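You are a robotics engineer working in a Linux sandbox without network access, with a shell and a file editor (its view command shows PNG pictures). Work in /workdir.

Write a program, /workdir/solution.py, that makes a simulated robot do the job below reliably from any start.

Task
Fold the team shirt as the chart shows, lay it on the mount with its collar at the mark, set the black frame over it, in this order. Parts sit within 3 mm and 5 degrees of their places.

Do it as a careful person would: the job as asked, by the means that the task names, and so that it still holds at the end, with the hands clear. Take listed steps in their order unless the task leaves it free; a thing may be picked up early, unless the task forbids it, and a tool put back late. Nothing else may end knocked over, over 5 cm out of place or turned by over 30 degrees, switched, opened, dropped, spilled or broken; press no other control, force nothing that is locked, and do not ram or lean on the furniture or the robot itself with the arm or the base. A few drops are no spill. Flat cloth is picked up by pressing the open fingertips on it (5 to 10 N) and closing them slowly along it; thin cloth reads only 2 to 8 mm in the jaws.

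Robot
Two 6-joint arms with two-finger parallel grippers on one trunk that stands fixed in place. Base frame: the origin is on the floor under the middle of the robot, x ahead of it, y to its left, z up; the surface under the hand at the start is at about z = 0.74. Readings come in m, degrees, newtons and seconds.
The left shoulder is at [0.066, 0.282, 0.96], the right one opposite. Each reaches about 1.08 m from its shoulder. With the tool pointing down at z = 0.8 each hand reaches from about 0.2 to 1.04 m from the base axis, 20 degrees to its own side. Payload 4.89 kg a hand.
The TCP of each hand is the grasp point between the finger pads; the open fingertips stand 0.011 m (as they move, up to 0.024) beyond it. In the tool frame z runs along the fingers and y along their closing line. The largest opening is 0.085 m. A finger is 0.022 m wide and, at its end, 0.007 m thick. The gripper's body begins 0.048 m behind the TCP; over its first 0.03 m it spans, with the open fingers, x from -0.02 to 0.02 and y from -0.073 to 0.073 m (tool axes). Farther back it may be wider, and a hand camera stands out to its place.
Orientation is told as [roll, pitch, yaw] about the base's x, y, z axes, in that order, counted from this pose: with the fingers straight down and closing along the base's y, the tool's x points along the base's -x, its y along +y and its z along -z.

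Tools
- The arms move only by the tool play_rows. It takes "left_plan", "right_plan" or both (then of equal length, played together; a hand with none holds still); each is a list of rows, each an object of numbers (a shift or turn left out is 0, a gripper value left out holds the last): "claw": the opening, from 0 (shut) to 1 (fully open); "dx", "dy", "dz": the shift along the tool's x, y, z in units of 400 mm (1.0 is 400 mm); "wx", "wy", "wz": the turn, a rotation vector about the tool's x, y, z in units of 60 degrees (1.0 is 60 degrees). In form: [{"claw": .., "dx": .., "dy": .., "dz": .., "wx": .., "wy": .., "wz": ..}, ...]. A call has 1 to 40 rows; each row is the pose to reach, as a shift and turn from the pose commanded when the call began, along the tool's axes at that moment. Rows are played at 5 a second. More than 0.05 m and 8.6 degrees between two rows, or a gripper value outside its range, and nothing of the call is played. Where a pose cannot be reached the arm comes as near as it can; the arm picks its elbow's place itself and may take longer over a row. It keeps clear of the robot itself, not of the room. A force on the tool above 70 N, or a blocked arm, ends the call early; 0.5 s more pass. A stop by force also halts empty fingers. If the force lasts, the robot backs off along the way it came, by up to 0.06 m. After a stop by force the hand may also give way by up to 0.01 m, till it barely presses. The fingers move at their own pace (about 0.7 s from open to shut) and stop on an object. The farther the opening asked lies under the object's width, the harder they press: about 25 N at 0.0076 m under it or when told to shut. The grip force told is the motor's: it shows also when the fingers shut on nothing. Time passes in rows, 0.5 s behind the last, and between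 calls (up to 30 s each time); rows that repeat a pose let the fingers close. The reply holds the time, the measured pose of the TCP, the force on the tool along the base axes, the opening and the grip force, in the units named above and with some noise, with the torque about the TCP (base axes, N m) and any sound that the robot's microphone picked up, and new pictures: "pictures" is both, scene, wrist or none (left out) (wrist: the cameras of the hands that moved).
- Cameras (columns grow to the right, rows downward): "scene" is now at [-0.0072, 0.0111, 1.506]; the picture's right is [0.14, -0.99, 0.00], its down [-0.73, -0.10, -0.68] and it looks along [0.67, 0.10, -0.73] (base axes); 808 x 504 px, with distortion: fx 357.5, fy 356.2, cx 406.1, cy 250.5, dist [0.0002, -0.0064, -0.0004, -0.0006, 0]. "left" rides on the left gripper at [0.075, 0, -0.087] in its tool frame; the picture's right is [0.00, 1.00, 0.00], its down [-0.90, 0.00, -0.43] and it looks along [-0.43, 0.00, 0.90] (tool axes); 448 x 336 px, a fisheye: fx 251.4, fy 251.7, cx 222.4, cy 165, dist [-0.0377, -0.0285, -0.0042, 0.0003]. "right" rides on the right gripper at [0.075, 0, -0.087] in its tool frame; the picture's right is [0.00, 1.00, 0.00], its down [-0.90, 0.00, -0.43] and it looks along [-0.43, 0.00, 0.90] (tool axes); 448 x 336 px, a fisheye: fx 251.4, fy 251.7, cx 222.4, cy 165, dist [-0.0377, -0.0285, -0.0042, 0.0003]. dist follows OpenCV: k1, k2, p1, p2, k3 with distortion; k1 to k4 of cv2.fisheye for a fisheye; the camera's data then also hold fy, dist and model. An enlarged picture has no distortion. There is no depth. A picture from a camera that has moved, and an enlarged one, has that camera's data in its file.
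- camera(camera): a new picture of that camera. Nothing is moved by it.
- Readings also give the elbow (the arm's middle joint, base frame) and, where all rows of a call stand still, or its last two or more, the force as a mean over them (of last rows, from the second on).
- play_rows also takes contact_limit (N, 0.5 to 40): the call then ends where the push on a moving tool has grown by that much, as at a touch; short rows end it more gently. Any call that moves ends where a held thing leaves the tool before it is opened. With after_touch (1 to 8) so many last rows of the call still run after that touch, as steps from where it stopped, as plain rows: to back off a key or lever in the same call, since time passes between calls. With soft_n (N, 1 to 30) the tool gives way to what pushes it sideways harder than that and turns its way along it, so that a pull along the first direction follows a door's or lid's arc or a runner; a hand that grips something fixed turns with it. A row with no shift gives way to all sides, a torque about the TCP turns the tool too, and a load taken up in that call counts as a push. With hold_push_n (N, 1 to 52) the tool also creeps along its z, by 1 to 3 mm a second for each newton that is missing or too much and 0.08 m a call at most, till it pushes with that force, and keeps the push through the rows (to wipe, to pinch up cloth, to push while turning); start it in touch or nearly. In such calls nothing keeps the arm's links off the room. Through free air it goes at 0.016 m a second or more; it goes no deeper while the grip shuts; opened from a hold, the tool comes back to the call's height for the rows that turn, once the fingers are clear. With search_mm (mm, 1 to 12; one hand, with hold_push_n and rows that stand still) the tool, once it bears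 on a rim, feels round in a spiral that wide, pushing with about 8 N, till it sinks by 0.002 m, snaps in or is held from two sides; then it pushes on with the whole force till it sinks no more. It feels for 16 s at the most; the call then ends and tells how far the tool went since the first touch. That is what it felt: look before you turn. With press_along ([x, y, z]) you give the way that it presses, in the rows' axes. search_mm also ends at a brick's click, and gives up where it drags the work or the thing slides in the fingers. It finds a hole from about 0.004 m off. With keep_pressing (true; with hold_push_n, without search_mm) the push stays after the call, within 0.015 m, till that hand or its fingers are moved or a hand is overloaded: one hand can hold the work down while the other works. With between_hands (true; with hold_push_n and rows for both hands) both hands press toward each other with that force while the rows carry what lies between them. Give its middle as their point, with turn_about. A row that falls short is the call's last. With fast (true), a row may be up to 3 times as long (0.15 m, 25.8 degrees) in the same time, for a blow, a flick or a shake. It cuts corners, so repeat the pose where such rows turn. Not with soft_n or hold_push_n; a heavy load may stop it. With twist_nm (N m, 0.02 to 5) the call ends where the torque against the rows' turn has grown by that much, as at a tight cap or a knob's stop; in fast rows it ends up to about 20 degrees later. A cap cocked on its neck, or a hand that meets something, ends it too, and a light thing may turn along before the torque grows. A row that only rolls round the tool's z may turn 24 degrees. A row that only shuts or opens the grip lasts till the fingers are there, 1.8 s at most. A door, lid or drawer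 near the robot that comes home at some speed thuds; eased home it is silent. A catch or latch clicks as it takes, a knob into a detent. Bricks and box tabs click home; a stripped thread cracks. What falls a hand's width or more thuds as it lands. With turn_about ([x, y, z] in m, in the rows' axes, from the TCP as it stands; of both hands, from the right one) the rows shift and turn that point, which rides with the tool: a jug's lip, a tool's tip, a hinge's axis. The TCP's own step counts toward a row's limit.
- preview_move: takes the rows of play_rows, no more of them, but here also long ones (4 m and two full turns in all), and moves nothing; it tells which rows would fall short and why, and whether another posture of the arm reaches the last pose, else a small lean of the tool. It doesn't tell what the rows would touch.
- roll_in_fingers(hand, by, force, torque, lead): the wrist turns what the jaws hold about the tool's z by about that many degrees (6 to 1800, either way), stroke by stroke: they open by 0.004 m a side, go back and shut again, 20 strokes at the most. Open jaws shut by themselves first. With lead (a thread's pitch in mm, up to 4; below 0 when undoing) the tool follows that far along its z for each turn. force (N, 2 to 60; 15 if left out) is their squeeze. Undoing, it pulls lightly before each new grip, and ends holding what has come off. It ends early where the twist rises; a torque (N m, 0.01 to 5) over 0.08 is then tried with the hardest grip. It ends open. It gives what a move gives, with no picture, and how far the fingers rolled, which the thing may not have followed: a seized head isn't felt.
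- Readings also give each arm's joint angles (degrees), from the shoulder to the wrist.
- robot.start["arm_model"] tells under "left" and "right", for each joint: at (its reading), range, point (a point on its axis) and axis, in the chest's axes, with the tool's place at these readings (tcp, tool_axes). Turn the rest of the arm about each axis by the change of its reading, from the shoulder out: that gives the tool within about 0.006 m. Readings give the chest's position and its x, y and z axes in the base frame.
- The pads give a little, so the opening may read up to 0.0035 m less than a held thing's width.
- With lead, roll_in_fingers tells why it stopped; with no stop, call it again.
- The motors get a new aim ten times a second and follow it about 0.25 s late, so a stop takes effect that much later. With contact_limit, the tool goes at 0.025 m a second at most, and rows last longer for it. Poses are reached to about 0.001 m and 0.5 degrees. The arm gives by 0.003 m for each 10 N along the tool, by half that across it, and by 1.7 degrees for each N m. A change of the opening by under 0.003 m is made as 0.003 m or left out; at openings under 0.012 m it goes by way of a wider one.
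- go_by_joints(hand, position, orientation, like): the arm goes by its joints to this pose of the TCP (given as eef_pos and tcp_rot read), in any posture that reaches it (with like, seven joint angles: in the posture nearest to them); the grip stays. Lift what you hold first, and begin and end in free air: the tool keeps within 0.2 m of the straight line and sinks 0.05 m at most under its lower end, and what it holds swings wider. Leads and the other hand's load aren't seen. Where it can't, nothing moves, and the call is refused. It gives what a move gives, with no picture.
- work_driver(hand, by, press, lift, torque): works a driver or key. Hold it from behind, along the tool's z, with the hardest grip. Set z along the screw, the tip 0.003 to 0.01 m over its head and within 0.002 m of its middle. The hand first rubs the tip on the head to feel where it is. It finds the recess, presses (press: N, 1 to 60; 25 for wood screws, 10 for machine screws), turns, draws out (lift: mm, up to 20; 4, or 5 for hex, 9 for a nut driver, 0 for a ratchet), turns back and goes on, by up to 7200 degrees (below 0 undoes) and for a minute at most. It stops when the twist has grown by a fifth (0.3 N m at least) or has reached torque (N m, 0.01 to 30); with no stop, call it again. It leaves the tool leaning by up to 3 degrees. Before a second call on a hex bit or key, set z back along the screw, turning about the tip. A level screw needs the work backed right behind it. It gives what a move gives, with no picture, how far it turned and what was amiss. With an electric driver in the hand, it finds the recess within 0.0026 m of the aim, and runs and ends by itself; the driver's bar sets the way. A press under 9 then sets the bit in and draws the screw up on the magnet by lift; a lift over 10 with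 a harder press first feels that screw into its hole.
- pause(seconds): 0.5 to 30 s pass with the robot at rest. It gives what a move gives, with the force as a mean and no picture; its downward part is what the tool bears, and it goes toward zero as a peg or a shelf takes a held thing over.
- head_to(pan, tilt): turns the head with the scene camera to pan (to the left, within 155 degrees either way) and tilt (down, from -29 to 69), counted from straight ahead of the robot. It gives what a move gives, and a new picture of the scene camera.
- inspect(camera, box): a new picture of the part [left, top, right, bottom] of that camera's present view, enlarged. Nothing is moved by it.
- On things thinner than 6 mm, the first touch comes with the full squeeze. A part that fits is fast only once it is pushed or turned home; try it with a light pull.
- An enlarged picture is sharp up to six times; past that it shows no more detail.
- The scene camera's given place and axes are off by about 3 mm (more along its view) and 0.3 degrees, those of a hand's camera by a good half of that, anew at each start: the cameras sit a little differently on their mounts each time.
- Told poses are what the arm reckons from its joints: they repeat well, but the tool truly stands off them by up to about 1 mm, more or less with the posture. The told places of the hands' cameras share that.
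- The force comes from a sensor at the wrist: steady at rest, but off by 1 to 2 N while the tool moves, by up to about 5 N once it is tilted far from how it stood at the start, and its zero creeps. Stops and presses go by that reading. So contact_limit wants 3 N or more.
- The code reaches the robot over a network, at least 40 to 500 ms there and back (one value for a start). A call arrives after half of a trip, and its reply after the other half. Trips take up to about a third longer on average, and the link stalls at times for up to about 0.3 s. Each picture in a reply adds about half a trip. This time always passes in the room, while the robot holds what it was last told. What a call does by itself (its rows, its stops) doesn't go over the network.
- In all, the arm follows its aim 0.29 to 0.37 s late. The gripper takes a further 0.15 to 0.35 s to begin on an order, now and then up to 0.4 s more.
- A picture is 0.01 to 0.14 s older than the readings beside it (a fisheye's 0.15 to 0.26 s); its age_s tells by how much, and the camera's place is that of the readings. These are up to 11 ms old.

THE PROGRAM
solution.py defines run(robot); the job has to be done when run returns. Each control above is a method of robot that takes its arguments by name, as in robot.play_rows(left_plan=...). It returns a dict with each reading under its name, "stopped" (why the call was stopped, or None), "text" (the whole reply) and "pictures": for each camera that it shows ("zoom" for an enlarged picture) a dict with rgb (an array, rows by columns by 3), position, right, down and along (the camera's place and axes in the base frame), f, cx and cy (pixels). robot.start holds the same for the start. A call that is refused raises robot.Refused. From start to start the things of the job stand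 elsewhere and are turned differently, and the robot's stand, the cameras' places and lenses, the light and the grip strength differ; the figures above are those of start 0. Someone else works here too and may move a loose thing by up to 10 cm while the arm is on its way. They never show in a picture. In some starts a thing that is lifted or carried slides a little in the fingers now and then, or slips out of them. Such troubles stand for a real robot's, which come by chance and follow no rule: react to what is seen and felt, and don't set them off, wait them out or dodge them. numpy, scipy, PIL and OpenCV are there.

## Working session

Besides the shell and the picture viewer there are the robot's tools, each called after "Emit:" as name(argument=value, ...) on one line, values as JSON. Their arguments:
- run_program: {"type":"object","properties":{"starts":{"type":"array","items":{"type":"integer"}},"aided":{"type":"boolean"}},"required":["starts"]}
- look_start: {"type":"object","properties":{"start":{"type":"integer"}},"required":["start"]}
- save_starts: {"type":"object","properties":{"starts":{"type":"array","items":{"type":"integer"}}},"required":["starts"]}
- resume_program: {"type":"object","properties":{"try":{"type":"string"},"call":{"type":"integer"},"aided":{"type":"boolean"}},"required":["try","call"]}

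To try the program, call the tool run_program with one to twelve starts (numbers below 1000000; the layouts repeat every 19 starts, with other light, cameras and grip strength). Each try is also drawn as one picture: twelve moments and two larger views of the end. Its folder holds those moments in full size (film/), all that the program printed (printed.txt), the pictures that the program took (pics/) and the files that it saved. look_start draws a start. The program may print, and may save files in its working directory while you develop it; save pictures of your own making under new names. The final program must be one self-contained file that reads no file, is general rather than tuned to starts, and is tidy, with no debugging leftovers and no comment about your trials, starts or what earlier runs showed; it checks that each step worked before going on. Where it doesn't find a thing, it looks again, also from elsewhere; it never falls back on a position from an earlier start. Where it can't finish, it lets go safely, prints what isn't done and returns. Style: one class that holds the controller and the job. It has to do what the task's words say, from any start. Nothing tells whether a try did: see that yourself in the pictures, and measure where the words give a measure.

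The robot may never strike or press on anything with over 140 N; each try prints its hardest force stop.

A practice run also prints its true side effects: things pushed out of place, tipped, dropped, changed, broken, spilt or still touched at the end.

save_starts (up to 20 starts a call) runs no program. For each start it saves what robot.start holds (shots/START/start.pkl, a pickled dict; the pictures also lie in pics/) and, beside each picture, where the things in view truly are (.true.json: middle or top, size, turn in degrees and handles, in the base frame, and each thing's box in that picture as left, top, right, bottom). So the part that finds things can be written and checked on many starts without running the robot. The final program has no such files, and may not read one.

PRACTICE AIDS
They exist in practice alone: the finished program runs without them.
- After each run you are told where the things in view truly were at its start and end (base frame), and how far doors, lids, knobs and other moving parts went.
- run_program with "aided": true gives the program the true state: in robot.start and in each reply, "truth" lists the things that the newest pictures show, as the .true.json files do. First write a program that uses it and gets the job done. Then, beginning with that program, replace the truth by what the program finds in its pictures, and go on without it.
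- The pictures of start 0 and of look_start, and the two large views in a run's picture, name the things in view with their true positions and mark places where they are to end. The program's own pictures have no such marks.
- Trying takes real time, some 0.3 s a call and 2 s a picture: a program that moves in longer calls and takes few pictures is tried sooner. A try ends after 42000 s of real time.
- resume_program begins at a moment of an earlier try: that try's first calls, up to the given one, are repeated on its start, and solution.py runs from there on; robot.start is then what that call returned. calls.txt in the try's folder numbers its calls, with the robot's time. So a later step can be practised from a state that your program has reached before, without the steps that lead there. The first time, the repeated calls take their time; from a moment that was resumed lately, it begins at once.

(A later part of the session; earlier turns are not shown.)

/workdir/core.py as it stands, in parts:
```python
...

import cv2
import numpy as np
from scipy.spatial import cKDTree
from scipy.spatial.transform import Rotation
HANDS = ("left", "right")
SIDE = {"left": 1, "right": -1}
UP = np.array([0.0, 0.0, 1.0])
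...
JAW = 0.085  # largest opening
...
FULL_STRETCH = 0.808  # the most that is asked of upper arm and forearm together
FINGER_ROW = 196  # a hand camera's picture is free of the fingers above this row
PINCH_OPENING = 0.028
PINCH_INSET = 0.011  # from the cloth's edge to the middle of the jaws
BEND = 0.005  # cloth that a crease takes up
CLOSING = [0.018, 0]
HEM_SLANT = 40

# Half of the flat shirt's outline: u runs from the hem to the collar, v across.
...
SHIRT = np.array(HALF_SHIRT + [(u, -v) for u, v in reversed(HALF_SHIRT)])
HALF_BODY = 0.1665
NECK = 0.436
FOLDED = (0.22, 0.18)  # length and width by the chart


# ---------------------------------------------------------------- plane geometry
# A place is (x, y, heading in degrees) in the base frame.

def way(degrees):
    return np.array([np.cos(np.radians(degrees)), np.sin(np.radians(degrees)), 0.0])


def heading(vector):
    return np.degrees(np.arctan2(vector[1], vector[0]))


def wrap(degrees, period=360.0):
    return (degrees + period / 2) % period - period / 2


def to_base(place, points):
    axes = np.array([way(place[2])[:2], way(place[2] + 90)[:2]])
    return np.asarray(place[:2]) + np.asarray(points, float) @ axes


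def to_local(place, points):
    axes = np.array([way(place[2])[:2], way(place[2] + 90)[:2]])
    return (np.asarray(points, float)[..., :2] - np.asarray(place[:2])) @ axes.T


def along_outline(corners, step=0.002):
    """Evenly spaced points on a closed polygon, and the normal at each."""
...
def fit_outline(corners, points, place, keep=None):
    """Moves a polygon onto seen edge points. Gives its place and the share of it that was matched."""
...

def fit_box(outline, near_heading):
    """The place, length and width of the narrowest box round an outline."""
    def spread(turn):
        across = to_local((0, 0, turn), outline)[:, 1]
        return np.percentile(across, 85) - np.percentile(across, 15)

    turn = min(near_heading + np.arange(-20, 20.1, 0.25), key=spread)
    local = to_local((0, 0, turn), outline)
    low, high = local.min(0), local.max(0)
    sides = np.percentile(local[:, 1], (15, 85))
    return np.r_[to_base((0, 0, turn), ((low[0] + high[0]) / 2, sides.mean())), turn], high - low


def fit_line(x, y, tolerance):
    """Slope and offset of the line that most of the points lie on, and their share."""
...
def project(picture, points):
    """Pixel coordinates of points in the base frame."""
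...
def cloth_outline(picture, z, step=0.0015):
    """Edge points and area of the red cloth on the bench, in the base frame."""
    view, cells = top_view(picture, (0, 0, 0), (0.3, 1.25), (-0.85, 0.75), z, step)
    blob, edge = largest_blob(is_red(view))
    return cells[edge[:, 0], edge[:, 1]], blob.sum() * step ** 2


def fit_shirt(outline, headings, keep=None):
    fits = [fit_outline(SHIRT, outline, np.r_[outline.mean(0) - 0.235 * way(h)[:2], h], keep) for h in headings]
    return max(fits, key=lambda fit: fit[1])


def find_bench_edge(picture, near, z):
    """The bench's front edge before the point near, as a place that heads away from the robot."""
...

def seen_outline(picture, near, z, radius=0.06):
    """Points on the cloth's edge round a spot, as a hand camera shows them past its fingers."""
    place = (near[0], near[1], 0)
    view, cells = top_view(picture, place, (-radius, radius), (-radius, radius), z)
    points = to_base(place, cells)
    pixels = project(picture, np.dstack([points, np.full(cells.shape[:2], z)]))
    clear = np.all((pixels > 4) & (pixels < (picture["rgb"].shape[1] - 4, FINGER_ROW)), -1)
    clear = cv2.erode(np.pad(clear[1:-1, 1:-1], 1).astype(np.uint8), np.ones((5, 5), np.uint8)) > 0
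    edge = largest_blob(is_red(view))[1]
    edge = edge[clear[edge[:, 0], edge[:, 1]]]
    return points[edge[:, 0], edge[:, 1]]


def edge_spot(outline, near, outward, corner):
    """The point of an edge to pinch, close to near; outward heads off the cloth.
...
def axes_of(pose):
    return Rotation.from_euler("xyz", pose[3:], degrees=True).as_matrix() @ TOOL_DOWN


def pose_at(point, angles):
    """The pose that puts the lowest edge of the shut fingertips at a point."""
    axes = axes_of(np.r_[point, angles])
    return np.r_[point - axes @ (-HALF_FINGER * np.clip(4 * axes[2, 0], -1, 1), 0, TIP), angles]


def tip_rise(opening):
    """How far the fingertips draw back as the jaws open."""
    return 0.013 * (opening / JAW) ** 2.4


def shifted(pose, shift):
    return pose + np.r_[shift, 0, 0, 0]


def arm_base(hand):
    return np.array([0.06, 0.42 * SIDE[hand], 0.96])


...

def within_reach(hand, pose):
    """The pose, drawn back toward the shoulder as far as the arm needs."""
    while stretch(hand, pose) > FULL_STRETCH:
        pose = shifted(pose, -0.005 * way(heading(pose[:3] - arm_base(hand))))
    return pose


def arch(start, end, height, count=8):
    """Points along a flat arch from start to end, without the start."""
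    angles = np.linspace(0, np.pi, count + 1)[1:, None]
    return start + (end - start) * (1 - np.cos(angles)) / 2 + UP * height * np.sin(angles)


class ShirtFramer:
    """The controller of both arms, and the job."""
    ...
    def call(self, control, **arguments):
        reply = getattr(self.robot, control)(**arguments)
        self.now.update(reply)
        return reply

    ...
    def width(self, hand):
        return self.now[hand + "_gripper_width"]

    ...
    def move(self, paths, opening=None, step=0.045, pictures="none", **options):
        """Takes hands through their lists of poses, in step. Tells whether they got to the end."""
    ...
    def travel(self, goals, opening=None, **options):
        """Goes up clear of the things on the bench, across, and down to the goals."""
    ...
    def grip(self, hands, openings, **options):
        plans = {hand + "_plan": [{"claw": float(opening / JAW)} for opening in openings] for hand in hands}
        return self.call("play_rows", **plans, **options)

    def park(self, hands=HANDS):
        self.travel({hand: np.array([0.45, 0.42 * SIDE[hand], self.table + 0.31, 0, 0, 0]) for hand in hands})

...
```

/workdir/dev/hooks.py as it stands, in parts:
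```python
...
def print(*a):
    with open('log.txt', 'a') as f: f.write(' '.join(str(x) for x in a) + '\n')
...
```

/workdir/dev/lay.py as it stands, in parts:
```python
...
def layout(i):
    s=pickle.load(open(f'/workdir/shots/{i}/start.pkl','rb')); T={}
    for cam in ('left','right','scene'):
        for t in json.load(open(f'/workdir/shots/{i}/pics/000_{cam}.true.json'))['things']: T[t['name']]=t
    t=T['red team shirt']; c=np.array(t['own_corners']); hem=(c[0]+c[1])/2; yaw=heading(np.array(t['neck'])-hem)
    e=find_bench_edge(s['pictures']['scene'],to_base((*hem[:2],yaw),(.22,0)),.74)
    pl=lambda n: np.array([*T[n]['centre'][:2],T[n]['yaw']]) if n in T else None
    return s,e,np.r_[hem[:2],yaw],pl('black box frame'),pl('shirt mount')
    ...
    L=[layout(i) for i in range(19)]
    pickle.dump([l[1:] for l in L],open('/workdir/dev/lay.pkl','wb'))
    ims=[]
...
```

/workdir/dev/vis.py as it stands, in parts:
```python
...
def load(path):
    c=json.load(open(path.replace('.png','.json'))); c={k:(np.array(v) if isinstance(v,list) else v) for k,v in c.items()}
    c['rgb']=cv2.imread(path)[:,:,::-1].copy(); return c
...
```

View /tmp/m.png

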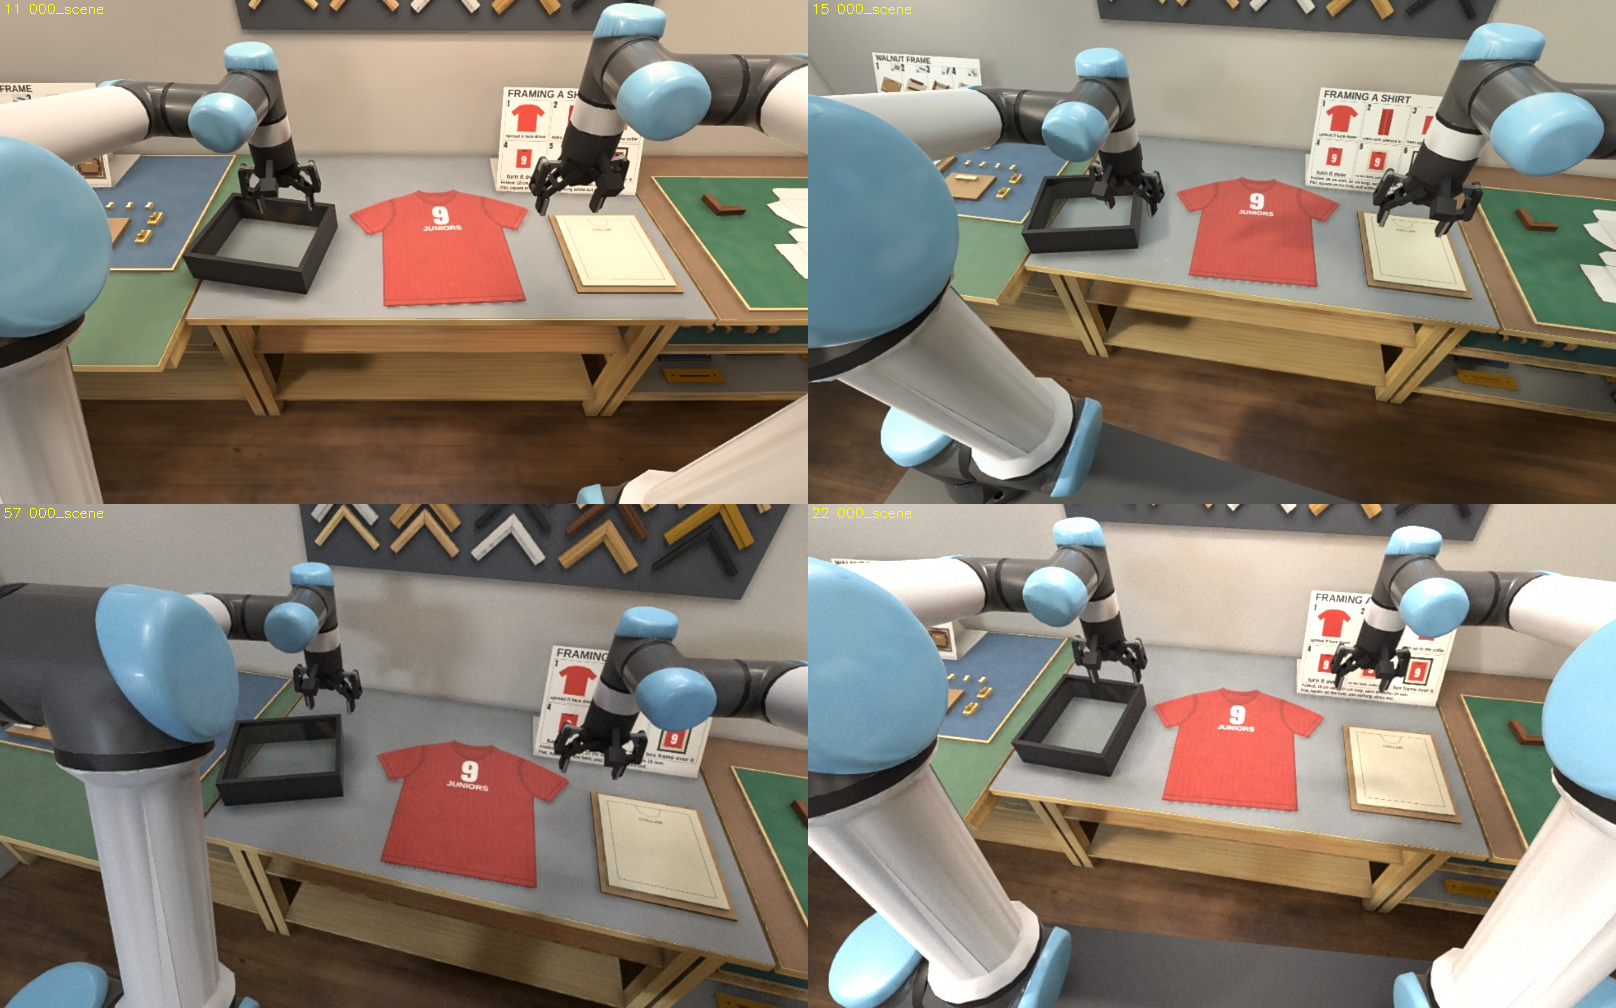

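```bash
cd /workdir && ls runs/011_start57/pics | head -30; python3 dev/mont.py 2 808 11:11:scene:1 11:15:scene:1 11:57:scene:1 11:31:scene:1
```

```text
000_left.json
000_left.png
000_right.json
000_right.png
000_scene.json
000_scene.png
002_scene.json
002_scene.png
003_zoom.json
003_zoom.png
008_left.json
008_left.png
008_right.json
008_right.png
018_scene.json
018_scene.png
019_zoom.json
019_zoom.png
025_scene.json
025_scene.png
026_zoom.json
026_zoom.png
```

View /tmp/m.png

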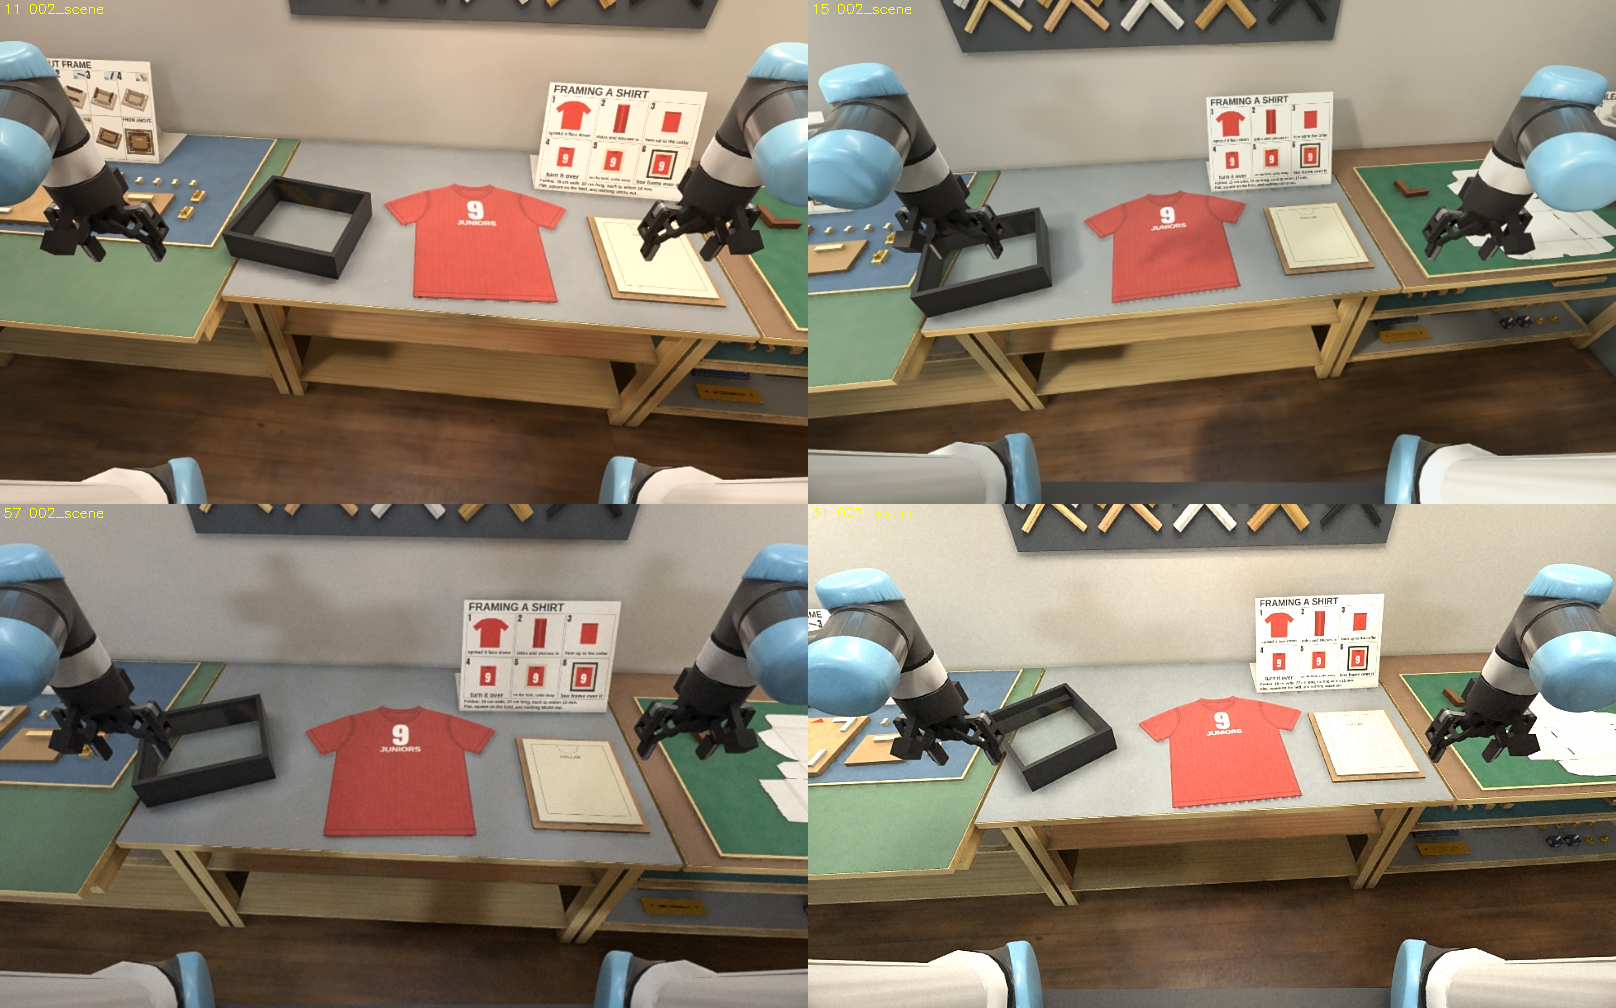

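```bash
cd /workdir && cp core.py dev/core_011.py && python3 - <<'E'
s=open('core.py').read()
s=s.replace('''import cv2
import numpy as np
''','''from collections import namedtuple

import cv2
import numpy as np
''')
s=s.replace('''FOLDED = (0.22, 0.18)  # length and width by the chart
''','''FOLDED = (0.22, 0.18)  # length and width by the chart

# A box: its size, the heights of its foot and top over the bench, the colour channel that shows
# it best, and whether it is brighter (1) or darker (-1) than what lies round it.
Box = namedtuple("Box", "name length width foot top channel shade")
BOARD = Box("mount", 0.264, 0.224, 0.008, 0.016, 2, 1)
FRAME = Box("frame", 0.292, 0.252, 0.0, 0.08, 0, -1)
''')
s=s.replace('''def fit_box(outline, near_heading):''','''def corners_of(box):
    return np.array([(1, 1), (1, -1), (-1, -1), (-1, 1)]) * (box.length / 2, box.width / 2)


def fit_box(outline, near_heading):''')
s=s.replace('''def seen_outline(picture''','''def shade_at(picture, points, channel):
    """Log brightness at points in the base frame; NaN where the picture doesn't show them."""
    image = np.log(cv2.GaussianBlur(picture["rgb"][..., channel].astype(np.float32), (3, 3), 0) + 10)
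    if picture.get("model") == "fisheye":
        image = image[:FINGER_ROW]
    pixels = project(picture, points)
    return map_coordinates(image, [pixels[..., 1], pixels[..., 0]], order=1, cval=np.nan)


def silhouette(picture, box, centres, turn, z, step):
    """Points on a box's outline as a camera sees it, for each of its centres, and the outward normals."""
    points, normals = (to_base((0, 0, turn), part) for part in along_outline(corners_of(box), step))
    normals *= np.sign(np.sum(points * normals, 1))[:, None]
    points = np.asarray(centres)[..., None, :] + points
    far = np.sum((points - picture["position"][:2]) * normals, -1) > 0
    return np.concatenate([points, z + np.where(far, box.top, box.foot)[..., None]], -1), np.c_[normals, 0 * normals[:, 0]]


def search_box(picture, box, centres, turns, z):
    """Of all these centres and headings, the place where a box's outline shows best."""
    best = (-np.inf, None)
    for turn in turns:
        points, normals = silhouette(picture, box, centres, turn, z, 0.03)
        inside, outside = (shade_at(picture, points + gap * normals, box.channel) for gap in (-0.008, 0.008))
        scores = np.nan_to_num(np.clip(box.shade * (inside - outside), -0.1, 0.3)).mean(1)
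        best = max(best, (scores.max(), np.r_[centres[scores.argmax()], turn]), key=lambda found: found[0])
    return best[1]


def refine_box(picture, box, place, z):
    """Fits a box's outline to the edges near a place. Gives its place and the share that was matched."""
    for reach in (0.02, 0.01, 0.005):
        points, normals = silhouette(picture, box, place[:2], place[2], z, 0.002)
        offsets = np.arange(-reach, reach, 0.0002)[:, None, None]
        shades = np.exp(shade_at(picture, points + offsets * normals, box.channel))
        falls = np.nan_to_num(box.shade * (shades[:-16] - shades[16:]) / np.nanmean(shades))
        edges = (points + offsets[falls.argmax(0) + 8, 0] * normals)[falls.max(0) > 0.04, :2]
        if len(edges) < 50:
            return place, 0.0
        place = fit_outline(corners_of(box), edges, place)[0]
    miss = np.abs((np.abs(to_local(place, edges)) - corners_of(box)[0]).max(1))
    return place, np.sum(miss < 0.003) / len(points)


def seen_outline(picture''')
s=s.replace('from scipy.spatial import','from scipy.ndimage import map_coordinates\nfrom scipy.spatial import')
open('core.py','w').write(s)
E
cat > dev/t_box.py <<'E'
import sys,pickle,glob,time; sys.path.insert(0,'/workdir'); sys.path.insert(0,'/workdir/dev')
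from core import *
import vis
L=pickle.load(open('dev/lay.pkl','rb'))
L[11]=(*L[11][:3],np.array([.737,-.62,-95.6]))
for d in sorted(glob.glob('runs/009_*')+glob.glob('runs/011_*')):
    s=int(d.split('start')[1]); e,sh,F,M=L[s%19]
    p=vis.load(sorted(glob.glob(d+'/pics/*scene.png'))[1]); out=f'{s}'
    cs=to_base(e,np.mgrid[.08:.45:.012,-.65:.7:.012].reshape(2,-1).T)
    for b,T,turns in ((BOARD,M,e[2]+np.arange(-30,31,5)),(FRAME,F,np.arange(0,180,5))):
        t=time.time(); pl=search_box(p,b,cs,turns,.74); t=time.time()-t
        pl2,q=refine_box(p,b,pl,.74)
        out+=f' | {b.name} {t:.1f}s q={q:.2f} '+(f'err {np.round((pl2-T)[:2]*1000,1)} {wrap(pl2[2]-T[2]-90,180):.1f}' if T is not None else str(pl2))
    print(out)
E
python3 dev/t_box.py
```

```text
0 | mount 0.3s q=0.90 err [ 6.  -1.1] 0.3 | frame 1.1s q=0.83 err [5.1 6.5] 0.0
12 | mount 0.4s q=0.87 err [-0.  -0.7] -0.0 | frame 1.1s q=0.94 err [5.5 6.8] -0.1
13 | mount 0.3s q=0.90 err [10.3 -5.5] 0.0 | frame 1.1s q=0.97 err [2.9 1.3] 0.4
22 | mount 0.3s q=0.91 err [ 7.6 -4.6] 0.7 | frame 1.1s q=0.93 err [0.9 4. ] 0.8
25 | mount 0.3s q=0.73 err [1.6 1. ] 0.9 | frame 1.0s q=0.90 err [-5.9  2.1] 0.2
30 | mount 0.3s q=0.73 err [15.6  1.5] 0.8 | frame 1.0s q=0.92 err [7.7 9.4] 0.3
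39 | mount 0.3s q=0.93 err [10.3 -4.1] -0.8 | frame 1.0s q=0.89 err [13.6  1.4] -0.3
47 | mount 0.3s q=0.77 err [1.8 0.4] -0.1 | frame 1.1s q=0.76 err [-4.9 -3.1] 0.0
54 | mount 0.4s q=0.88 err [-0.7 -0.1] -0.3 | frame 1.1s q=0.89 err [-0.7  1.6] 0.0
59 | mount 0.3s q=0.87 err [-2.3  0.4] 0.2 | frame 1.0s q=0.94 err [ 0.7 -2.2] 0.3
62 | mount 0.3s q=0.94 err [10.4 -2.4] 0.0 | frame 1.2s q=0.84 err [7.4 1.5] 0.2
72 | mount 0.3s q=0.77 [ 0.8311816  -0.30349905  6.77534323] | frame 1.0s q=0.77 err [2.4 0.8] 0.2
0 | mount 0.4s q=0.90 err [ 6.  -1.1] 0.3 | frame 1.2s q=0.83 err [5.1 6.5] 0.0
11 | mount 0.3s q=0.88 err [4.9 1.6] 0.1 | frame 1.1s q=0.97 err [0.7 6.4] -0.1
15 | mount 0.4s q=0.84 [ 0.83276896 -0.29950514  6.61797377] | frame 1.1s q=0.73 err [5.9 5. ] -0.1
19 | mount 0.3s q=0.90 err [ 9.2 -5.1] 0.4 | frame 1.1s q=0.73 err [-1.1 10.5] 0.9
22 | mount 0.4s q=0.91 err [ 7.6 -4.6] 0.7 | frame 1.1s q=0.93 err [0.9 4. ] 0.8
31 | mount 0.4s q=0.89 err [ 8.5 -6.4] 0.2 | frame 1.2s q=0.79 err [-1.1 -1.5] 0.8
44 | mount 0.3s q=0.87 err [-1.1 -4. ] 0.4 | frame 1.0s q=0.86 err [-0.9  2. ] -0.0
47 | mount 0.4s q=0.76 err [1.6 0.4] -0.2 | frame 1.0s q=0.76 err [-5.2 -3.3] 0.1
51 | mount 0.3s q=0.83 err [ 4.5 -2.2] -0.0 | frame 1.3s q=0.98 err [1.9 4.3] 0.2
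57 | mount 0.4s q=0.95 err [16.6 -2.1] 0.2 | frame 1.1s q=0.77 err [11.9 15.2] 1.5
73 | mount 0.4s q=0.63 err [-2.5  2.3] 0.5 | frame 1.6s q=0.86 err [2.8 3.1] -0.1
74 | mount 0.5s q=0.58 err [4.  2.3] 1.0 | frame 1.3s q=0.82 err [-4.8 -1. ] -0.3
```

```bash
cd /workdir
python3 - <<'E'
s=open('core.py').read()
a=s.index('def arm_base(hand):'); b=s.index('def within_reach(')
s=s[:a]+'''def arm_state(hand, pose):
    """The arm at a pose: how far it is stretched, the heading of its plane, and its wrist's roll."""
    across, _, along = axes_of(pose).T
    wrist = pose[:3] - 0.242 * along - arm_base(hand)
    swing = heading(wrist) + SIDE[hand] * np.degrees(np.arcsin(min(1, 0.134 / np.hypot(*wrist[:2]))))
    link = np.cross(along, way(swing + 90))
    link /= np.linalg.norm(link)
    end = wrist - 0.1 * link
    roll = np.degrees(np.arctan2(np.cross(link, across) @ along, -link @ across))
    return np.hypot(end @ way(swing), end[2]), swing, roll


def arm_base(hand):
    return np.array([0.06, 0.42 * SIDE[hand], 0.96])


def unwound(hand, pose):
    """The pose with its yaw counted so that the wrist gets there within its range."""
    _, swing, roll = arm_state(hand, pose)
    return np.r_[pose[:5], swing + roll + wrap(pose[5] - swing - roll)]


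def can_follow(hand, poses):
    """Whether the arm reaches all the poses, one after another, without its wrist running into its stop."""
    last = None
    for pose in poses:
        stretch, _, roll = arm_state(hand, pose)
        if stretch > FULL_STRETCH or abs(roll) > 171 or last is not None and abs(roll - last) > 180:
            return False
        last = roll
    return True


def leaning(hand, points, yaws, pitch=0):
    """Poses through the points at these yaws that lean about the jaws' closing line as the reach asks.

    The lean stays near pitch, and the tool turns half round only if it must. None if nothing reaches.
    """
    points = np.asarray(points)
    for half_turn, skew in product((0, 180), (0, -8, 8, -16, 16)):
        turns = np.broadcast_to(yaws, len(points)) + half_turn + skew
        wish = -pitch if half_turn else pitch
        first, last = ([p for p in PITCHES if can_follow(hand, [pose_at(points[i], (0, p, turns[i]))])] for i in (0, -1))
        for ends in sorted(product(first, last), key=lambda ends: np.abs(np.subtract(ends, wish)).sum())[:40]:
            poses = [pose_at(point, (0, p, turn)) for point, p, turn in zip(points, np.linspace(*ends, len(points)), turns)]
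            if can_follow(hand, poses):
                return poses
    return None


'''+s[b:]
s=s.replace("while stretch(hand, pose) > FULL_STRETCH:","while arm_state(hand, pose)[0] > FULL_STRETCH:")
s=s.replace("from collections import namedtuple\n","from collections import namedtuple\nfrom itertools import product\n")
s=s.replace("FINGER_ROW = 196","PITCHES = range(-32, 53, 4)  # a negative one lowers the hand's camera\nFINGER_ROW = 196")
s=s.replace("CLOSING = [0.018, 0]\nHEM_SLANT = 40\n","SLEEVE = (59, 0.013, -16)\nFOLD_GRIP = (0.036, 0.015, 0)\n")
s=s.replace('''FRAME = Box("frame", 0.292, 0.252, 0.0, 0.08, 0, -1)
''','''FRAME = Box("frame", 0.292, 0.252, 0.0, 0.08, 0, -1)

# A spot on the cloth's edge, the heading off the cloth there, and its place on that edge (see edge_spot).
Edge = namedtuple("Edge", "spot outward corner")
''')
s=s.replace('''def arch(start, end, height, count=8):
    """Points along a flat arch from start to end, without the start."""
    angles = np.linspace(0, np.pi, count + 1)[1:, None]''','''def arch(start, end, height, count):
    """Points along a flat arch from start to end."""
    angles = np.linspace(0, np.pi, count)[:, None]''')
a=s.index('    def park(self'); 
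s=s[:a]+'''    def park(self, yaws):
        """Takes hands out of the head camera's view of the bench."""
        self.travel({hand: np.array([0.4, 0.56 * SIDE[hand], self.table + 0.32, 0, 0, yaw]) for hand, yaw in yaws.items()})

    def point(self, place, u, v, height=0.0):
        return np.r_[to_base(place, (u, v)), self.table + height]

    # ------------------------------------------------------------ looking

    def views(self):
        """Pictures of the bench from the head, each from another side, with both arms out of the way."""
        self.park(dict.fromkeys(HANDS, 0))
        for pan in (0, 20, -20):
            self.scene = self.call("head_to", pan=pan, tilt=45)["pictures"]["scene"]
            yield self.scene

    def zoom(self, points):
        pixels = project(self.scene, points)
        low = np.maximum(pixels.min(0), 0)
        high = np.minimum(pixels.max(0), np.array(self.scene["rgb"].shape[1::-1]) - 1)
        return self.call("inspect", camera="scene", box=[int(x) for x in np.r_[low, high]])["pictures"]["zoom"]

    def look_at_cloth(self, height=0.003):
        """The outline of the shirt, seen from the head."""
        for picture in self.views():
            outline, area = cloth_outline(picture, self.table + height)
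            if area > 0.02:
                low, high = outline.min(0) - 0.05, outline.max(0) + 0.05
                picture = self.zoom([(x, y, self.table) for x in (low[0], high[0]) for y in (low[1], high[1])])
                return cloth_outline(picture, self.table + height)[0]
        raise RuntimeError("the shirt is not to be seen")

    def look_for(self, box):
        """The place of the mount or the frame, seen from the head. It heads along its length."""
        centres = to_base(self.bench, np.mgrid[0.05:0.5:0.012, -0.7:0.75:0.012].reshape(2, -1).T)
        for picture in self.views():
            place = search_box(picture, box, centres, self.bench[2] + np.arange(-90, 90, 5), self.table)
            place, share = refine_box(picture, box, place, self.table)
            if share > 0.5:
                return place
        raise RuntimeError(f"the {box.name} is not to be seen")

    def measure(self, hand, box, place):
        """A box's exact place and the pictures of it, taken from above and from two sides so that the
        camera's own errors cancel. The place is None if the box is not where it was seen."""
        places, pictures = [], []
        for yaw in (90 * SIDE[hand], -90 * SIDE[hand]):
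            self.travel({hand: within_reach(hand, np.r_[self.point(place, 0, 0, box.top + 0.28), 0, 0, yaw])})
            pictures.append(self.grip([hand], [JAW], pictures="wrist")["pictures"][hand])
            place, share = refine_box(pictures[-1], box, place, self.table)
            if share < 0.5:
                return None, pictures
            places.append(place)
        return np.mean(places, 0), pictures

    # ------------------------------------------------------------ handling cloth

    def pinch(self, edges, poses, height=0.002, opening=PINCH_OPENING, inset=PINCH_INSET):
        """Pinches the cloth at its edges, near the poses planned for that.

        Gives how far each edge truly lay from its spot, or None if the hands hold nothing.
        """
        self.park({hand: pose[5] for hand, pose in poses.items()})
        self.travel({hand: within_reach(hand, pose_at(np.r_[edge.spot, self.table + 0.055], poses[hand][3:]))
                     for hand, edge in edges.items()}, opening)
        pictures = self.grip(edges, [opening], pictures="wrist")["pictures"]
        shifts, paths = {}, {}
        for hand, edge in edges.items():
            spot = edge_spot(seen_outline(pictures[hand], edge.spot, self.table + height), *edge)
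            if spot is None or np.linalg.norm(spot - edge.spot) > 0.035:
                return None
            shifts[hand] = np.r_[spot - edge.spot, 0]
            middle = np.r_[spot, self.table + height] - inset * way(edge.outward)
            paths[hand] = [pose_at(middle + UP * lift, poses[hand][3:]) for lift in (0.03, 0.006)]
        self.move(paths)
        down = {hand: axes_of(self.pose(hand)).T @ -UP for hand in edges}
        mean = np.mean(list(down.values()), 0)
        alike = all(np.linalg.norm(direction - mean) < 0.08 for direction in down.values())
        for hands in [list(edges)] if alike else [[hand] for hand in edges]:
            self.grip(hands, [opening] * 5 + [0], hold_push_n=7,
                      press_along=np.mean([down[hand] for hand in hands], 0).tolist())
        if self.holds(edges):
            return shifts
        self.let_go({hand: 0.0 * UP for hand in edges})
        return None

    def holds(self, hands):
        return all(self.width(hand) > 0.0008 for hand in hands)

    def let_go(self, sweeps):
        """Opens the fingers, and strokes the pinched ends flat on the way out."""
        self.grip(sweeps, [PINCH_OPENING])
        self.move({hand: [within_reach(hand, shifted(self.pose(hand), sweep + lift * UP)) for lift in (0, 0.04)]
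                   for hand, sweep in sweeps.items()}, step=0.02)

    def fold_course(self, hand, edge, crease, heights, camera, count=9, pitch=0):
        """The poses that carry an edge over a crease, a place that heads toward it; None if out of reach.

        heights are those of the edge, the arch and the landing. The hand's camera goes toward camera.
        """
        u, v = to_local(crease, edge.spot - PINCH_INSET * way(edge.outward)[:2])
        points = arch(self.point(crease, u, v, heights[0]), self.point(crease, BEND - u, v, heights[2]), heights[1], count)
        turns = -2 * wrap(edge.outward - crease[2]) * np.linspace(0, 1, count)
        return leaning(hand, points, camera + 180 + wrap(edge.outward + 90 - camera, 180) + turns, pitch)

    def take(self, edges, courses, **options):
        """Pinches edges at the start of their courses. Gives the courses moved to where the edges lay."""
        shifts = self.pinch(edges, {hand: courses[hand][0] for hand in edges}, **options)
        if shifts is None:
            raise RuntimeError("no hold on the cloth")
        return {hand: [within_reach(hand, shifted(pose, shifts[hand])) for pose in courses[hand][1:]] for hand in edges}

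    def carry(self, paths):
        if not (self.move(paths, 0.0) and self.holds(paths)):
            raise RuntimeError("lost the cloth")

    # ------------------------------------------------------------ the job

    def find_room(self):
        """Sets the bench's origin on its edge, before the free room between the mount and the frame."""
        right = to_local(self.bench, to_base(self.look_for(BOARD), corners_of(FRAME)))[:, 1].max() + 0.28
        left = to_local(self.bench, to_base(self.look_for(FRAME), corners_of(FRAME)))[:, 1].min() - 0.31
        wish = -to_base(self.bench, (0.4, 0))[1]
        self.bench[:2] = to_base(self.bench, (0, np.clip(wish, right, max(left, right))))

    def turn_face_down(self):
        """Lifts the shirt by its hem and draws it back over the bench's edge, collar last."""
        shirt, _ = fit_shirt(self.look_at_cloth(), range(0, 360, 45))
        self.bench = find_bench_edge(self.scene, to_base(shirt, (0.22, 0)), self.table)
        self.find_room()
        edges = {hand: Edge(to_base(shirt, (0, side * (HALF_BODY - 0.013))), shirt[2] + 180, -side * 0.013)
                 for hand, side in SIDE.items()}
        shifts = self.pinch(edges, {hand: np.r_[0, 0, 0, 0, 0, shirt[2] - side * 90] for hand, side in SIDE.items()})
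        if shifts is None:
            raise RuntimeError("no hold on the hem")
        half = np.linalg.norm((self.pose("left") - self.pose("right"))[:2]) / 2 + 0.002
        course = [(-0.10, 0.42), (-0.08, 0.16), (0.08, 0.06), (0.25, 0.045), (0.41, 0.025), (0.425, 0.009)]
        paths = {}
        for hand, side in SIDE.items():
            paths[hand] = [shifted(self.pose(hand), 0.04 * UP)]
            for u, height in course:
                point = self.point(self.bench, u, side * half, height) + np.mean(list(shifts.values()), 0)
                leans = sorted(product(side * np.arange(8 if u > 0.4 else 0, 49, 4), range(-16, 17, 8)), key=np.linalg.norm)
                poses = [pose_at(point, (*lean, self.bench[2] - side * 90)) for lean in leans]
                paths[hand].append(next((pose for pose in poses if can_follow(hand, [pose])), within_reach(hand, poses[-1])))
        self.carry(paths)
        self.let_go(dict.fromkeys(HANDS, 0.02 * way(self.bench[2])))

    def find_back(self):
        """The outline and the place of the shirt as it lies face down."""
        outline = self.look_at_cloth()
        return outline, fit_shirt(outline, [self.bench[2] + 180], lambda p: (p[:, 0] < 0.22) | (np.abs(p[:, 1]) < 0.14))[0]

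    def spread_sleeves(self, shirt):
        """Strokes both sleeves outward, just clear of the cloth that lies flat, and lifts off their cuffs."""
        stroke = [(0.335, 0.11, 0.04), (0.335, 0.11, 0.009), (0.32, 0.19, 0.01), (0.305, 0.245, 0.026), (0.305, 0.245, 0.11)]
        paths = {hand: leaning(hand, [self.point(shirt, u, -side * v, height - tip_rise(0.04)) for u, v, height in stroke],
                               shirt[2] + 180 - side * 90) for hand, side in SIDE.items()}
        self.travel({hand: path[0] for hand, path in paths.items()}, 0.04)
        self.move({hand: path[1:] for hand, path in paths.items()}, step=0.025)

    def fold_side(self, side, outline, crease):
        """Folds one side in. One hand first lifts the sleeve out of the other arm's way to the hem."""
        local = to_local(crease, outline)
        out, along = local[:, 0], -side * local[:, 1]
        slant, margin, pitch = SLEEVE
        hem, sleeve = (Edge(edge_spot(outline, outline[np.argmax(out + bias * along)], *aim), *aim) for bias, aim in
                       ((1.0, (crease[2], -side * 0.013)), (-0.2, (crease[2] + side * slant, -side * margin))))
        for far, near in (HANDS[::side], HANDS[::-side]):
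            courses = {far: self.fold_course(far, hem, crease, (0.002, 0.045, 0.014), self.bench[2] + 180, 8),
                       near: self.fold_course(near, sleeve, crease, (0.002, 0.06, 0.015 if side > 0 else 0.024),
                                              self.bench[2] + 180, 13, pitch)}
            if all(courses.values()):
                break
        else:
            raise RuntimeError("the cloth lies out of reach")
        sleeve_path = self.take({near: sleeve}, courses)[near]
        self.carry({near: sleeve_path[:5]})
        self.carry({**self.take({far: hem}, courses), near: sleeve_path[5:]})
        self.let_go(dict.fromkeys(HANDS, -0.02 * way(crease[2])))

    def fold_sides(self):
        outline, shirt = self.find_back()
        self.fold_side(1, outline, np.r_[to_base(shirt, (0.22, -FOLDED[1] / 2)), shirt[2] - 90])
        outline = self.look_at_cloth()
        local = to_local(shirt, outline)
        folded = local[(local[:, 1] < -0.06) & (np.abs(local[:, 0] - 0.21) < 0.17)]
        slope, offset, _ = fit_line(folded[:, 0], folded[:, 1], 0.004)
        crease = np.r_[to_base(shirt, (0, offset + FOLDED[1])), shirt[2] + 90 + np.degrees(np.arctan(slope))]
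        self.fold_side(-1, outline, crease)
        return self.look_at_cloth()

    def fold_hem(self, outline):
        strip, _ = fit_box(outline, self.bench[2])
        local = to_local(strip, outline)
        for slant in (0, 15, 30, 45):
            edges, courses = {}, {}
            for hand, side in SIDE.items():
                aim = (strip[2] + side * slant, side * 0.015 if slant < 30 else 0)
                spot = edge_spot(outline, outline[np.argmax(local[:, 0] + side * local[:, 1])], *aim)
                edges[hand] = Edge(spot, *aim)
                crease = np.r_[spot - 0.2175 * way(strip[2])[:2], strip[2]]
                courses[hand] = self.fold_course(hand, edges[hand], crease, (0.004, 0.11, 0.022), strip[2] + side * 90)
            if all(courses.values()):
                break
        else:
            raise RuntimeError("the cloth lies out of reach")
        self.carry(self.take(edges, courses, height=0.004))
        self.let_go(dict.fromkeys(HANDS, -0.02 * way(strip[2])))
        return self.look_at_cloth(0.008)

    def turn_onto_mount(self, outline, spans):
        """Lifts the folded shirt by its fold and lays it on the field, collar end first, which turns it over."""
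        mount, _ = self.measure("right", BOARD, self.look_for(BOARD))
        packet, size = fit_box(outline, self.bench[2])
        opening, inset, tilt = FOLD_GRIP
        edges = {hand: Edge(to_base(packet, (size[0] / 2, v)), packet[2], None) for hand, v in spans.items()}
        poses = {hand: leaning(hand, [np.r_[edge.spot, self.table]], packet[2] - SIDE[hand] * 90)[0] for hand, edge in edges.items()}
        for hand in poses:
            poses[hand][3] = SIDE[hand] * tilt
        if self.pinch(edges, poses, 0.008, opening, inset) is None:
            raise RuntimeError("no hold on the fold")
        course = [(0.10, 0.27), (0.10, 0.225), (0.06, 0.185), (0.0, 0.125), (-0.06, 0.06), (-0.085, 0.025), (-0.098, 0.008)]
        paths = {}
        for hand, v in spans.items():
            points = [self.point(packet, size[0] / 2 + u, v, height) for u, height in ((-0.02, 0.05), (-0.08, 0.16), (-0.14, 0.27))]
            points += [self.point(mount, u, v, BOARD.top + height) for u, height in course]
            paths[hand] = [leaning(hand, [point], turn - SIDE[hand] * 90)[0]
                           for point, turn in zip(points, [packet[2]] * 3 + [mount[2]] * len(course))]
        self.carry(paths)
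        self.let_go(dict.fromkeys(spans, -0.02 * way(mount[2])))
        return mount
'''
open('core.py','w').write(s)
E
cat > dev/t_plan.py <<'E'
# offline feasibility of the folds for all layouts
import sys,pickle,time; sys.path.insert(0,'/workdir')
import core; from core import *
L=pickle.load(open('/workdir/dev/lay.pkl','rb'))
L[11]=(*L[11][:3],np.array([.737,-.62,-95.6])); L[15]=(*L[15][:3],np.array([.825,-.30,-83.4]))
class R: start={}
class Done(Exception): pass
core.SLEEVE=eval(sys.argv[1])
for i,(e,sh,F,M) in enumerate(L):
    j=ShirtFramer(R); j.bench=e.copy(); j.look_for=lambda b:(M if b is BOARD else F)+(0,0,90); j.find_room()
    out=f'{i} y0={j.bench[1]:.2f} dv={to_local(e,j.bench[:2])[1]:.3f}'
    shirt=np.r_[to_base(j.bench,(.455,0)),e[2]+180]; o=along_outline(to_base(shirt,SHIRT),.001)[0]
    def take(edges,courses,**k): raise Done({h[0]:[int(c[0][4]),int(c[-1][4]),int(arm_state(h,c[0])[2]),int(arm_state(h,c[-1])[2])] for h,c in courses.items()})
    j.take=take
    for side in (1,-1):
        t=time.time()
        try: j.fold_side(side,o,np.r_[to_base(shirt,(.22,-side*.09)),shirt[2]-side*90])
        except (Done,RuntimeError) as x: out+=f' | {x} {time.time()-t:.1f}s'
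    try: j.fold_hem(along_outline(to_base(shirt,[(0,.09),(.44,.09),(.44,-.09),(0,-.09)]),.001)[0])
    except (Done,RuntimeError) as x: out+=f' | {x}'
    print(out.replace("'","").replace(', ',','))
E
python3 dev/t_plan.py "(59,.013,-16)"; python3 dev/t_plan.py "(10,0,0)" | cut -c1-130
```

```text
0 y0=0.02 dv=0.004 | {l: [0,-8,6,14],r: [-16,-16,14,-91]} 0.0s | {r: [0,-4,-11,-19],l: [-16,-16,-19,83]} 0.0s | {l: [-4,0,-79,-70],r: [0,0,73,61]}
1 y0=-0.05 dv=0.021 | {l: [-16,-32,8,15],r: [-16,-16,18,-85]} 0.0s | {r: [0,-8,-7,-15],l: [-16,-16,-20,84]} 0.0s | {l: [40,0,115,127],r: [-4,0,78,67]}
2 y0=-0.07 dv=-0.021 | {l: [-8,-28,12,19],r: [-16,-16,22,-79]} 0.0s | {r: [0,-8,-3,-12],l: [-16,-16,-15,91]} 0.0s | {l: [-32,0,-69,-53],r: [-8,0,82,73]}
3 y0=0.01 dv=-0.007 | {l: [0,-4,6,14],r: [-16,-16,12,-92]} 0.0s | {r: [0,0,-11,-19],l: [-16,-16,-18,84]} 0.0s | {l: [0,0,-78,-69],r: [0,0,73,60]}
4 y0=0.06 dv=-0.052 | {l: [0,0,7,16],r: [-16,-16,20,-84]} 0.0s | {r: [-16,-28,-8,-15],l: [-16,-16,-16,86]} 0.0s | {l: [0,0,-76,-66],r: [52,0,-104,-119]}
5 y0=0.05 dv=-0.027 | {l: [0,-8,5,13],r: [-16,-16,16,-89]} 0.0s | {r: [-8,-24,-11,-19],l: [-16,-16,-20,82]} 0.0s | {l: [-4,0,-80,-71],r: [-28,0,70,54]}
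6 y0=0.01 dv=-0.034 | {l: [0,0,9,17],r: [-16,-16,17,-86]} 0.0s | {r: [0,-8,-8,-16],l: [-16,-16,-15,89]} 0.0s | {l: [0,0,-75,-63],r: [-4,0,77,66]}
7 y0=0.06 dv=-0.052 | {l: [0,0,8,16],r: [-16,-16,18,-86]} 0.0s | {r: [-4,-20,-9,-16],l: [-16,-16,-15,88]} 0.0s | {l: [0,0,-76,-64],r: [-24,0,72,58]}
8 y0=0.08 dv=-0.047 | {l: [0,0,5,14],r: [-16,-16,18,-87]} 0.0s | {r: [-16,-32,-10,-17],l: [-16,-16,-18,83]} 0.0s | {l: [0,0,-78,-69],r: [48,0,-107,-122]}
9 y0=0.01 dv=-0.007 | {l: [-4,-16,5,13],r: [-16,-16,14,-90]} 0.0s | {r: [-4,-8,-11,-19],l: [-16,-16,-21,82]} 0.0s | {l: [-24,0,-84,-71],r: [-8,0,75,62]}
10 y0=0.03 dv=-0.047 | {l: [0,0,10,18],r: [-16,-16,20,-83]} 0.0s | {r: [-8,-16,-7,-15],l: [-16,-16,-13,90]} 0.0s | {l: [0,0,-74,-62],r: [-32,0,85,69]}
11 y0=-0.19 dv=0.008 | {r: [-32,-16,-17,-10],l: [-16,-16,77,-26]} 0.1s | the cloth lies out of reach 0.2s | the cloth lies out of reach
12 y0=-0.03 dv=0.001 | {l: [-20,-32,-4,2],r: [-16,-16,25,-78]} 0.0s | {r: [-20,-32,-4,-11],l: [-16,-16,-17,88]} 0.0s | {l: [-32,0,-44,-63],r: [44,0,-119,-97]}
13 y0=-0.13 dv=-0.033 | {l: [0,-16,18,27],r: [-16,-16,24,-74]} 0.0s | {r: [0,0,1,-7],l: [-16,-16,-7,101]} 0.0s | {l: [-8,0,-67,-50],r: [0,0,85,81]}
14 y0=0.01 dv=-0.051 | {l: [0,-12,11,19],r: [-16,-16,23,-80]} 0.0s | {r: [-20,-24,-5,-12],l: [-16,-16,-14,90]} 0.0s | {l: [-12,0,-76,-62],r: [36,0,-111,-122]}
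15 y0=0.08 dv=-0.052 | {l: [-8,-20,6,14],r: [-16,-16,22,-82]} 0.0s | the cloth lies out of reach 0.1s | {l: [-16,0,-35,-115],r: [52,0,-160,-73]}
16 y0=-0.02 dv=-0.012 | {l: [0,-16,8,16],r: [-16,-16,16,-87]} 0.0s | {r: [0,-4,-8,-16],l: [-16,-16,-18,85]} 0.0s | {l: [-20,0,-81,-67],r: [0,0,76,65]}
17 y0=0.02 dv=0.075 | {l: [-4,-12,3,11],r: [-16,-16,12,-94]} 0.0s | {r: [0,-8,-13,-21],l: [-16,-16,-23,79]} 0.0s | {l: [-24,0,-86,-74],r: [0,0,71,58]}
18 y0=-0.10 dv=-0.007 | {l: [-12,-32,15,22],r: [-16,-16,26,-74]} 0.0s | {r: [-4,-12,-1,-9],l: [-16,-16,-12,94]} 0.0s | {l: [-28,0,-56,-41],r: [-24,0,90,79]}
0 y0=0.02 dv=0.004 | {l: [0,-8,6,14],r: [0,0,-35,-36]} 0.0s | {r: [0,-4,-11,-19],l: [0,0,30,28]} 0.0s | {l: [-4,0,-79,-70],r: [0,0
1 y0=-0.05 dv=0.021 | {l: [-16,-32,8,15],r: [0,0,-31,-30]} 0.0s | {r: [0,-8,-7,-15],l: [0,0,29,30]} 0.0s | {l: [40,0,115,127],r: [
2 y0=-0.07 dv=-0.021 | {l: [-8,-28,12,19],r: [0,0,-27,-25]} 0.0s | {r: [0,-8,-3,-12],l: [-4,0,35,36]} 0.0s | {l: [-32,0,-69,-53],r
3 y0=0.01 dv=-0.007 | {l: [0,-4,6,14],r: [0,0,-36,-36]} 0.0s | {r: [0,0,-11,-19],l: [0,0,31,29]} 0.0s | {l: [0,0,-78,-69],r: [0,0,
4 y0=0.06 dv=-0.052 | {l: [0,0,7,16],r: [0,0,-29,-30]} 0.0s | {r: [-16,-28,-8,-15],l: [0,0,33,31]} 0.0s | {l: [0,0,-76,-66],r: [52
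5 y0=0.05 dv=-0.027 | {l: [0,-8,5,13],r: [0,0,-33,-34]} 0.0s | {r: [-8,-24,-11,-19],l: [0,0,29,27]} 0.0s | {l: [-4,0,-80,-71],r: [
6 y0=0.01 dv=-0.034 | {l: [0,0,9,17],r: [0,0,-32,-31]} 0.0s | {r: [0,-8,-8,-16],l: [0,0,34,33]} 0.0s | {l: [0,0,-75,-63],r: [-4,0,
7 y0=0.06 dv=-0.052 | {l: [0,0,8,16],r: [0,0,-31,-31]} 0.0s | {r: [-4,-20,-9,-16],l: [0,0,34,32]} 0.0s | {l: [0,0,-76,-64],r: [-24
8 y0=0.08 dv=-0.047 | {l: [0,0,5,14],r: [-4,0,-32,-33]} 0.0s | {r: [-16,-32,-10,-17],l: [0,0,31,28]} 0.0s | {l: [0,0,-78,-69],r: [
9 y0=0.01 dv=-0.007 | {l: [-4,-16,5,13],r: [0,0,-35,-35]} 0.0s | {r: [-4,-8,-11,-19],l: [0,0,29,27]} 0.0s | {l: [-24,0,-84,-71],r:
10 y0=0.03 dv=-0.047 | {l: [0,0,10,18],r: [0,0,-29,-29]} 0.0s | {r: [-8,-16,-7,-15],l: [0,0,35,35]} 0.0s | {l: [0,0,-74,-62],r: [-
11 y0=-0.19 dv=0.008 | {r: [-32,-16,-17,-10],l: [0,-4,24,24]} 0.1s | {r: [-4,-12,0,-7],l: [52,0,-167,-159]} 0.0s | the cloth lies 
12 y0=-0.03 dv=0.001 | {l: [-20,-32,-4,2],r: [0,0,-24,-24]} 0.0s | {r: [-20,-32,-4,-11],l: [-12,0,33,33]} 0.0s | {l: [-32,0,-44,-6
13 y0=-0.13 dv=-0.033 | {l: [0,-16,18,27],r: [0,0,-25,-18]} 0.0s | {r: [0,0,1,-7],l: [-12,0,43,46]} 0.0s | {l: [-8,0,-67,-50],r: [
14 y0=0.01 dv=-0.051 | {l: [0,-12,11,19],r: [0,0,-26,-25]} 0.0s | {r: [-20,-24,-5,-12],l: [0,0,34,35]} 0.0s | {l: [-12,0,-76,-62],
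15 y0=0.08 dv=-0.052 | {l: [-8,-20,6,14],r: [-20,0,-28,-29]} 0.0s | the cloth lies out of reach 0.1s | {l: [-16,0,-35,-115],r: [52
16 y0=-0.02 dv=-0.012 | {l: [0,-16,8,16],r: [0,0,-33,-32]} 0.0s | {r: [0,-4,-8,-16],l: [0,0,31,31]} 0.0s | {l: [-20,0,-81,-67],r: 
17 y0=0.02 dv=0.075 | {l: [-4,-12,3,11],r: [0,0,-37,-38]} 0.0s | {r: [0,-8,-13,-21],l: [0,0,26,24]} 0.0s | {l: [-24,0,-86,-74],r: 
18 y0=-0.10 dv=-0.007 | {l: [-12,-32,15,22],r: [0,0,-24,-20]} 0.0s | {r: [-4,-12,-1,-9],l: [-16,0,38,39]} 0.0s | {l: [-28,0,-56,-4
```

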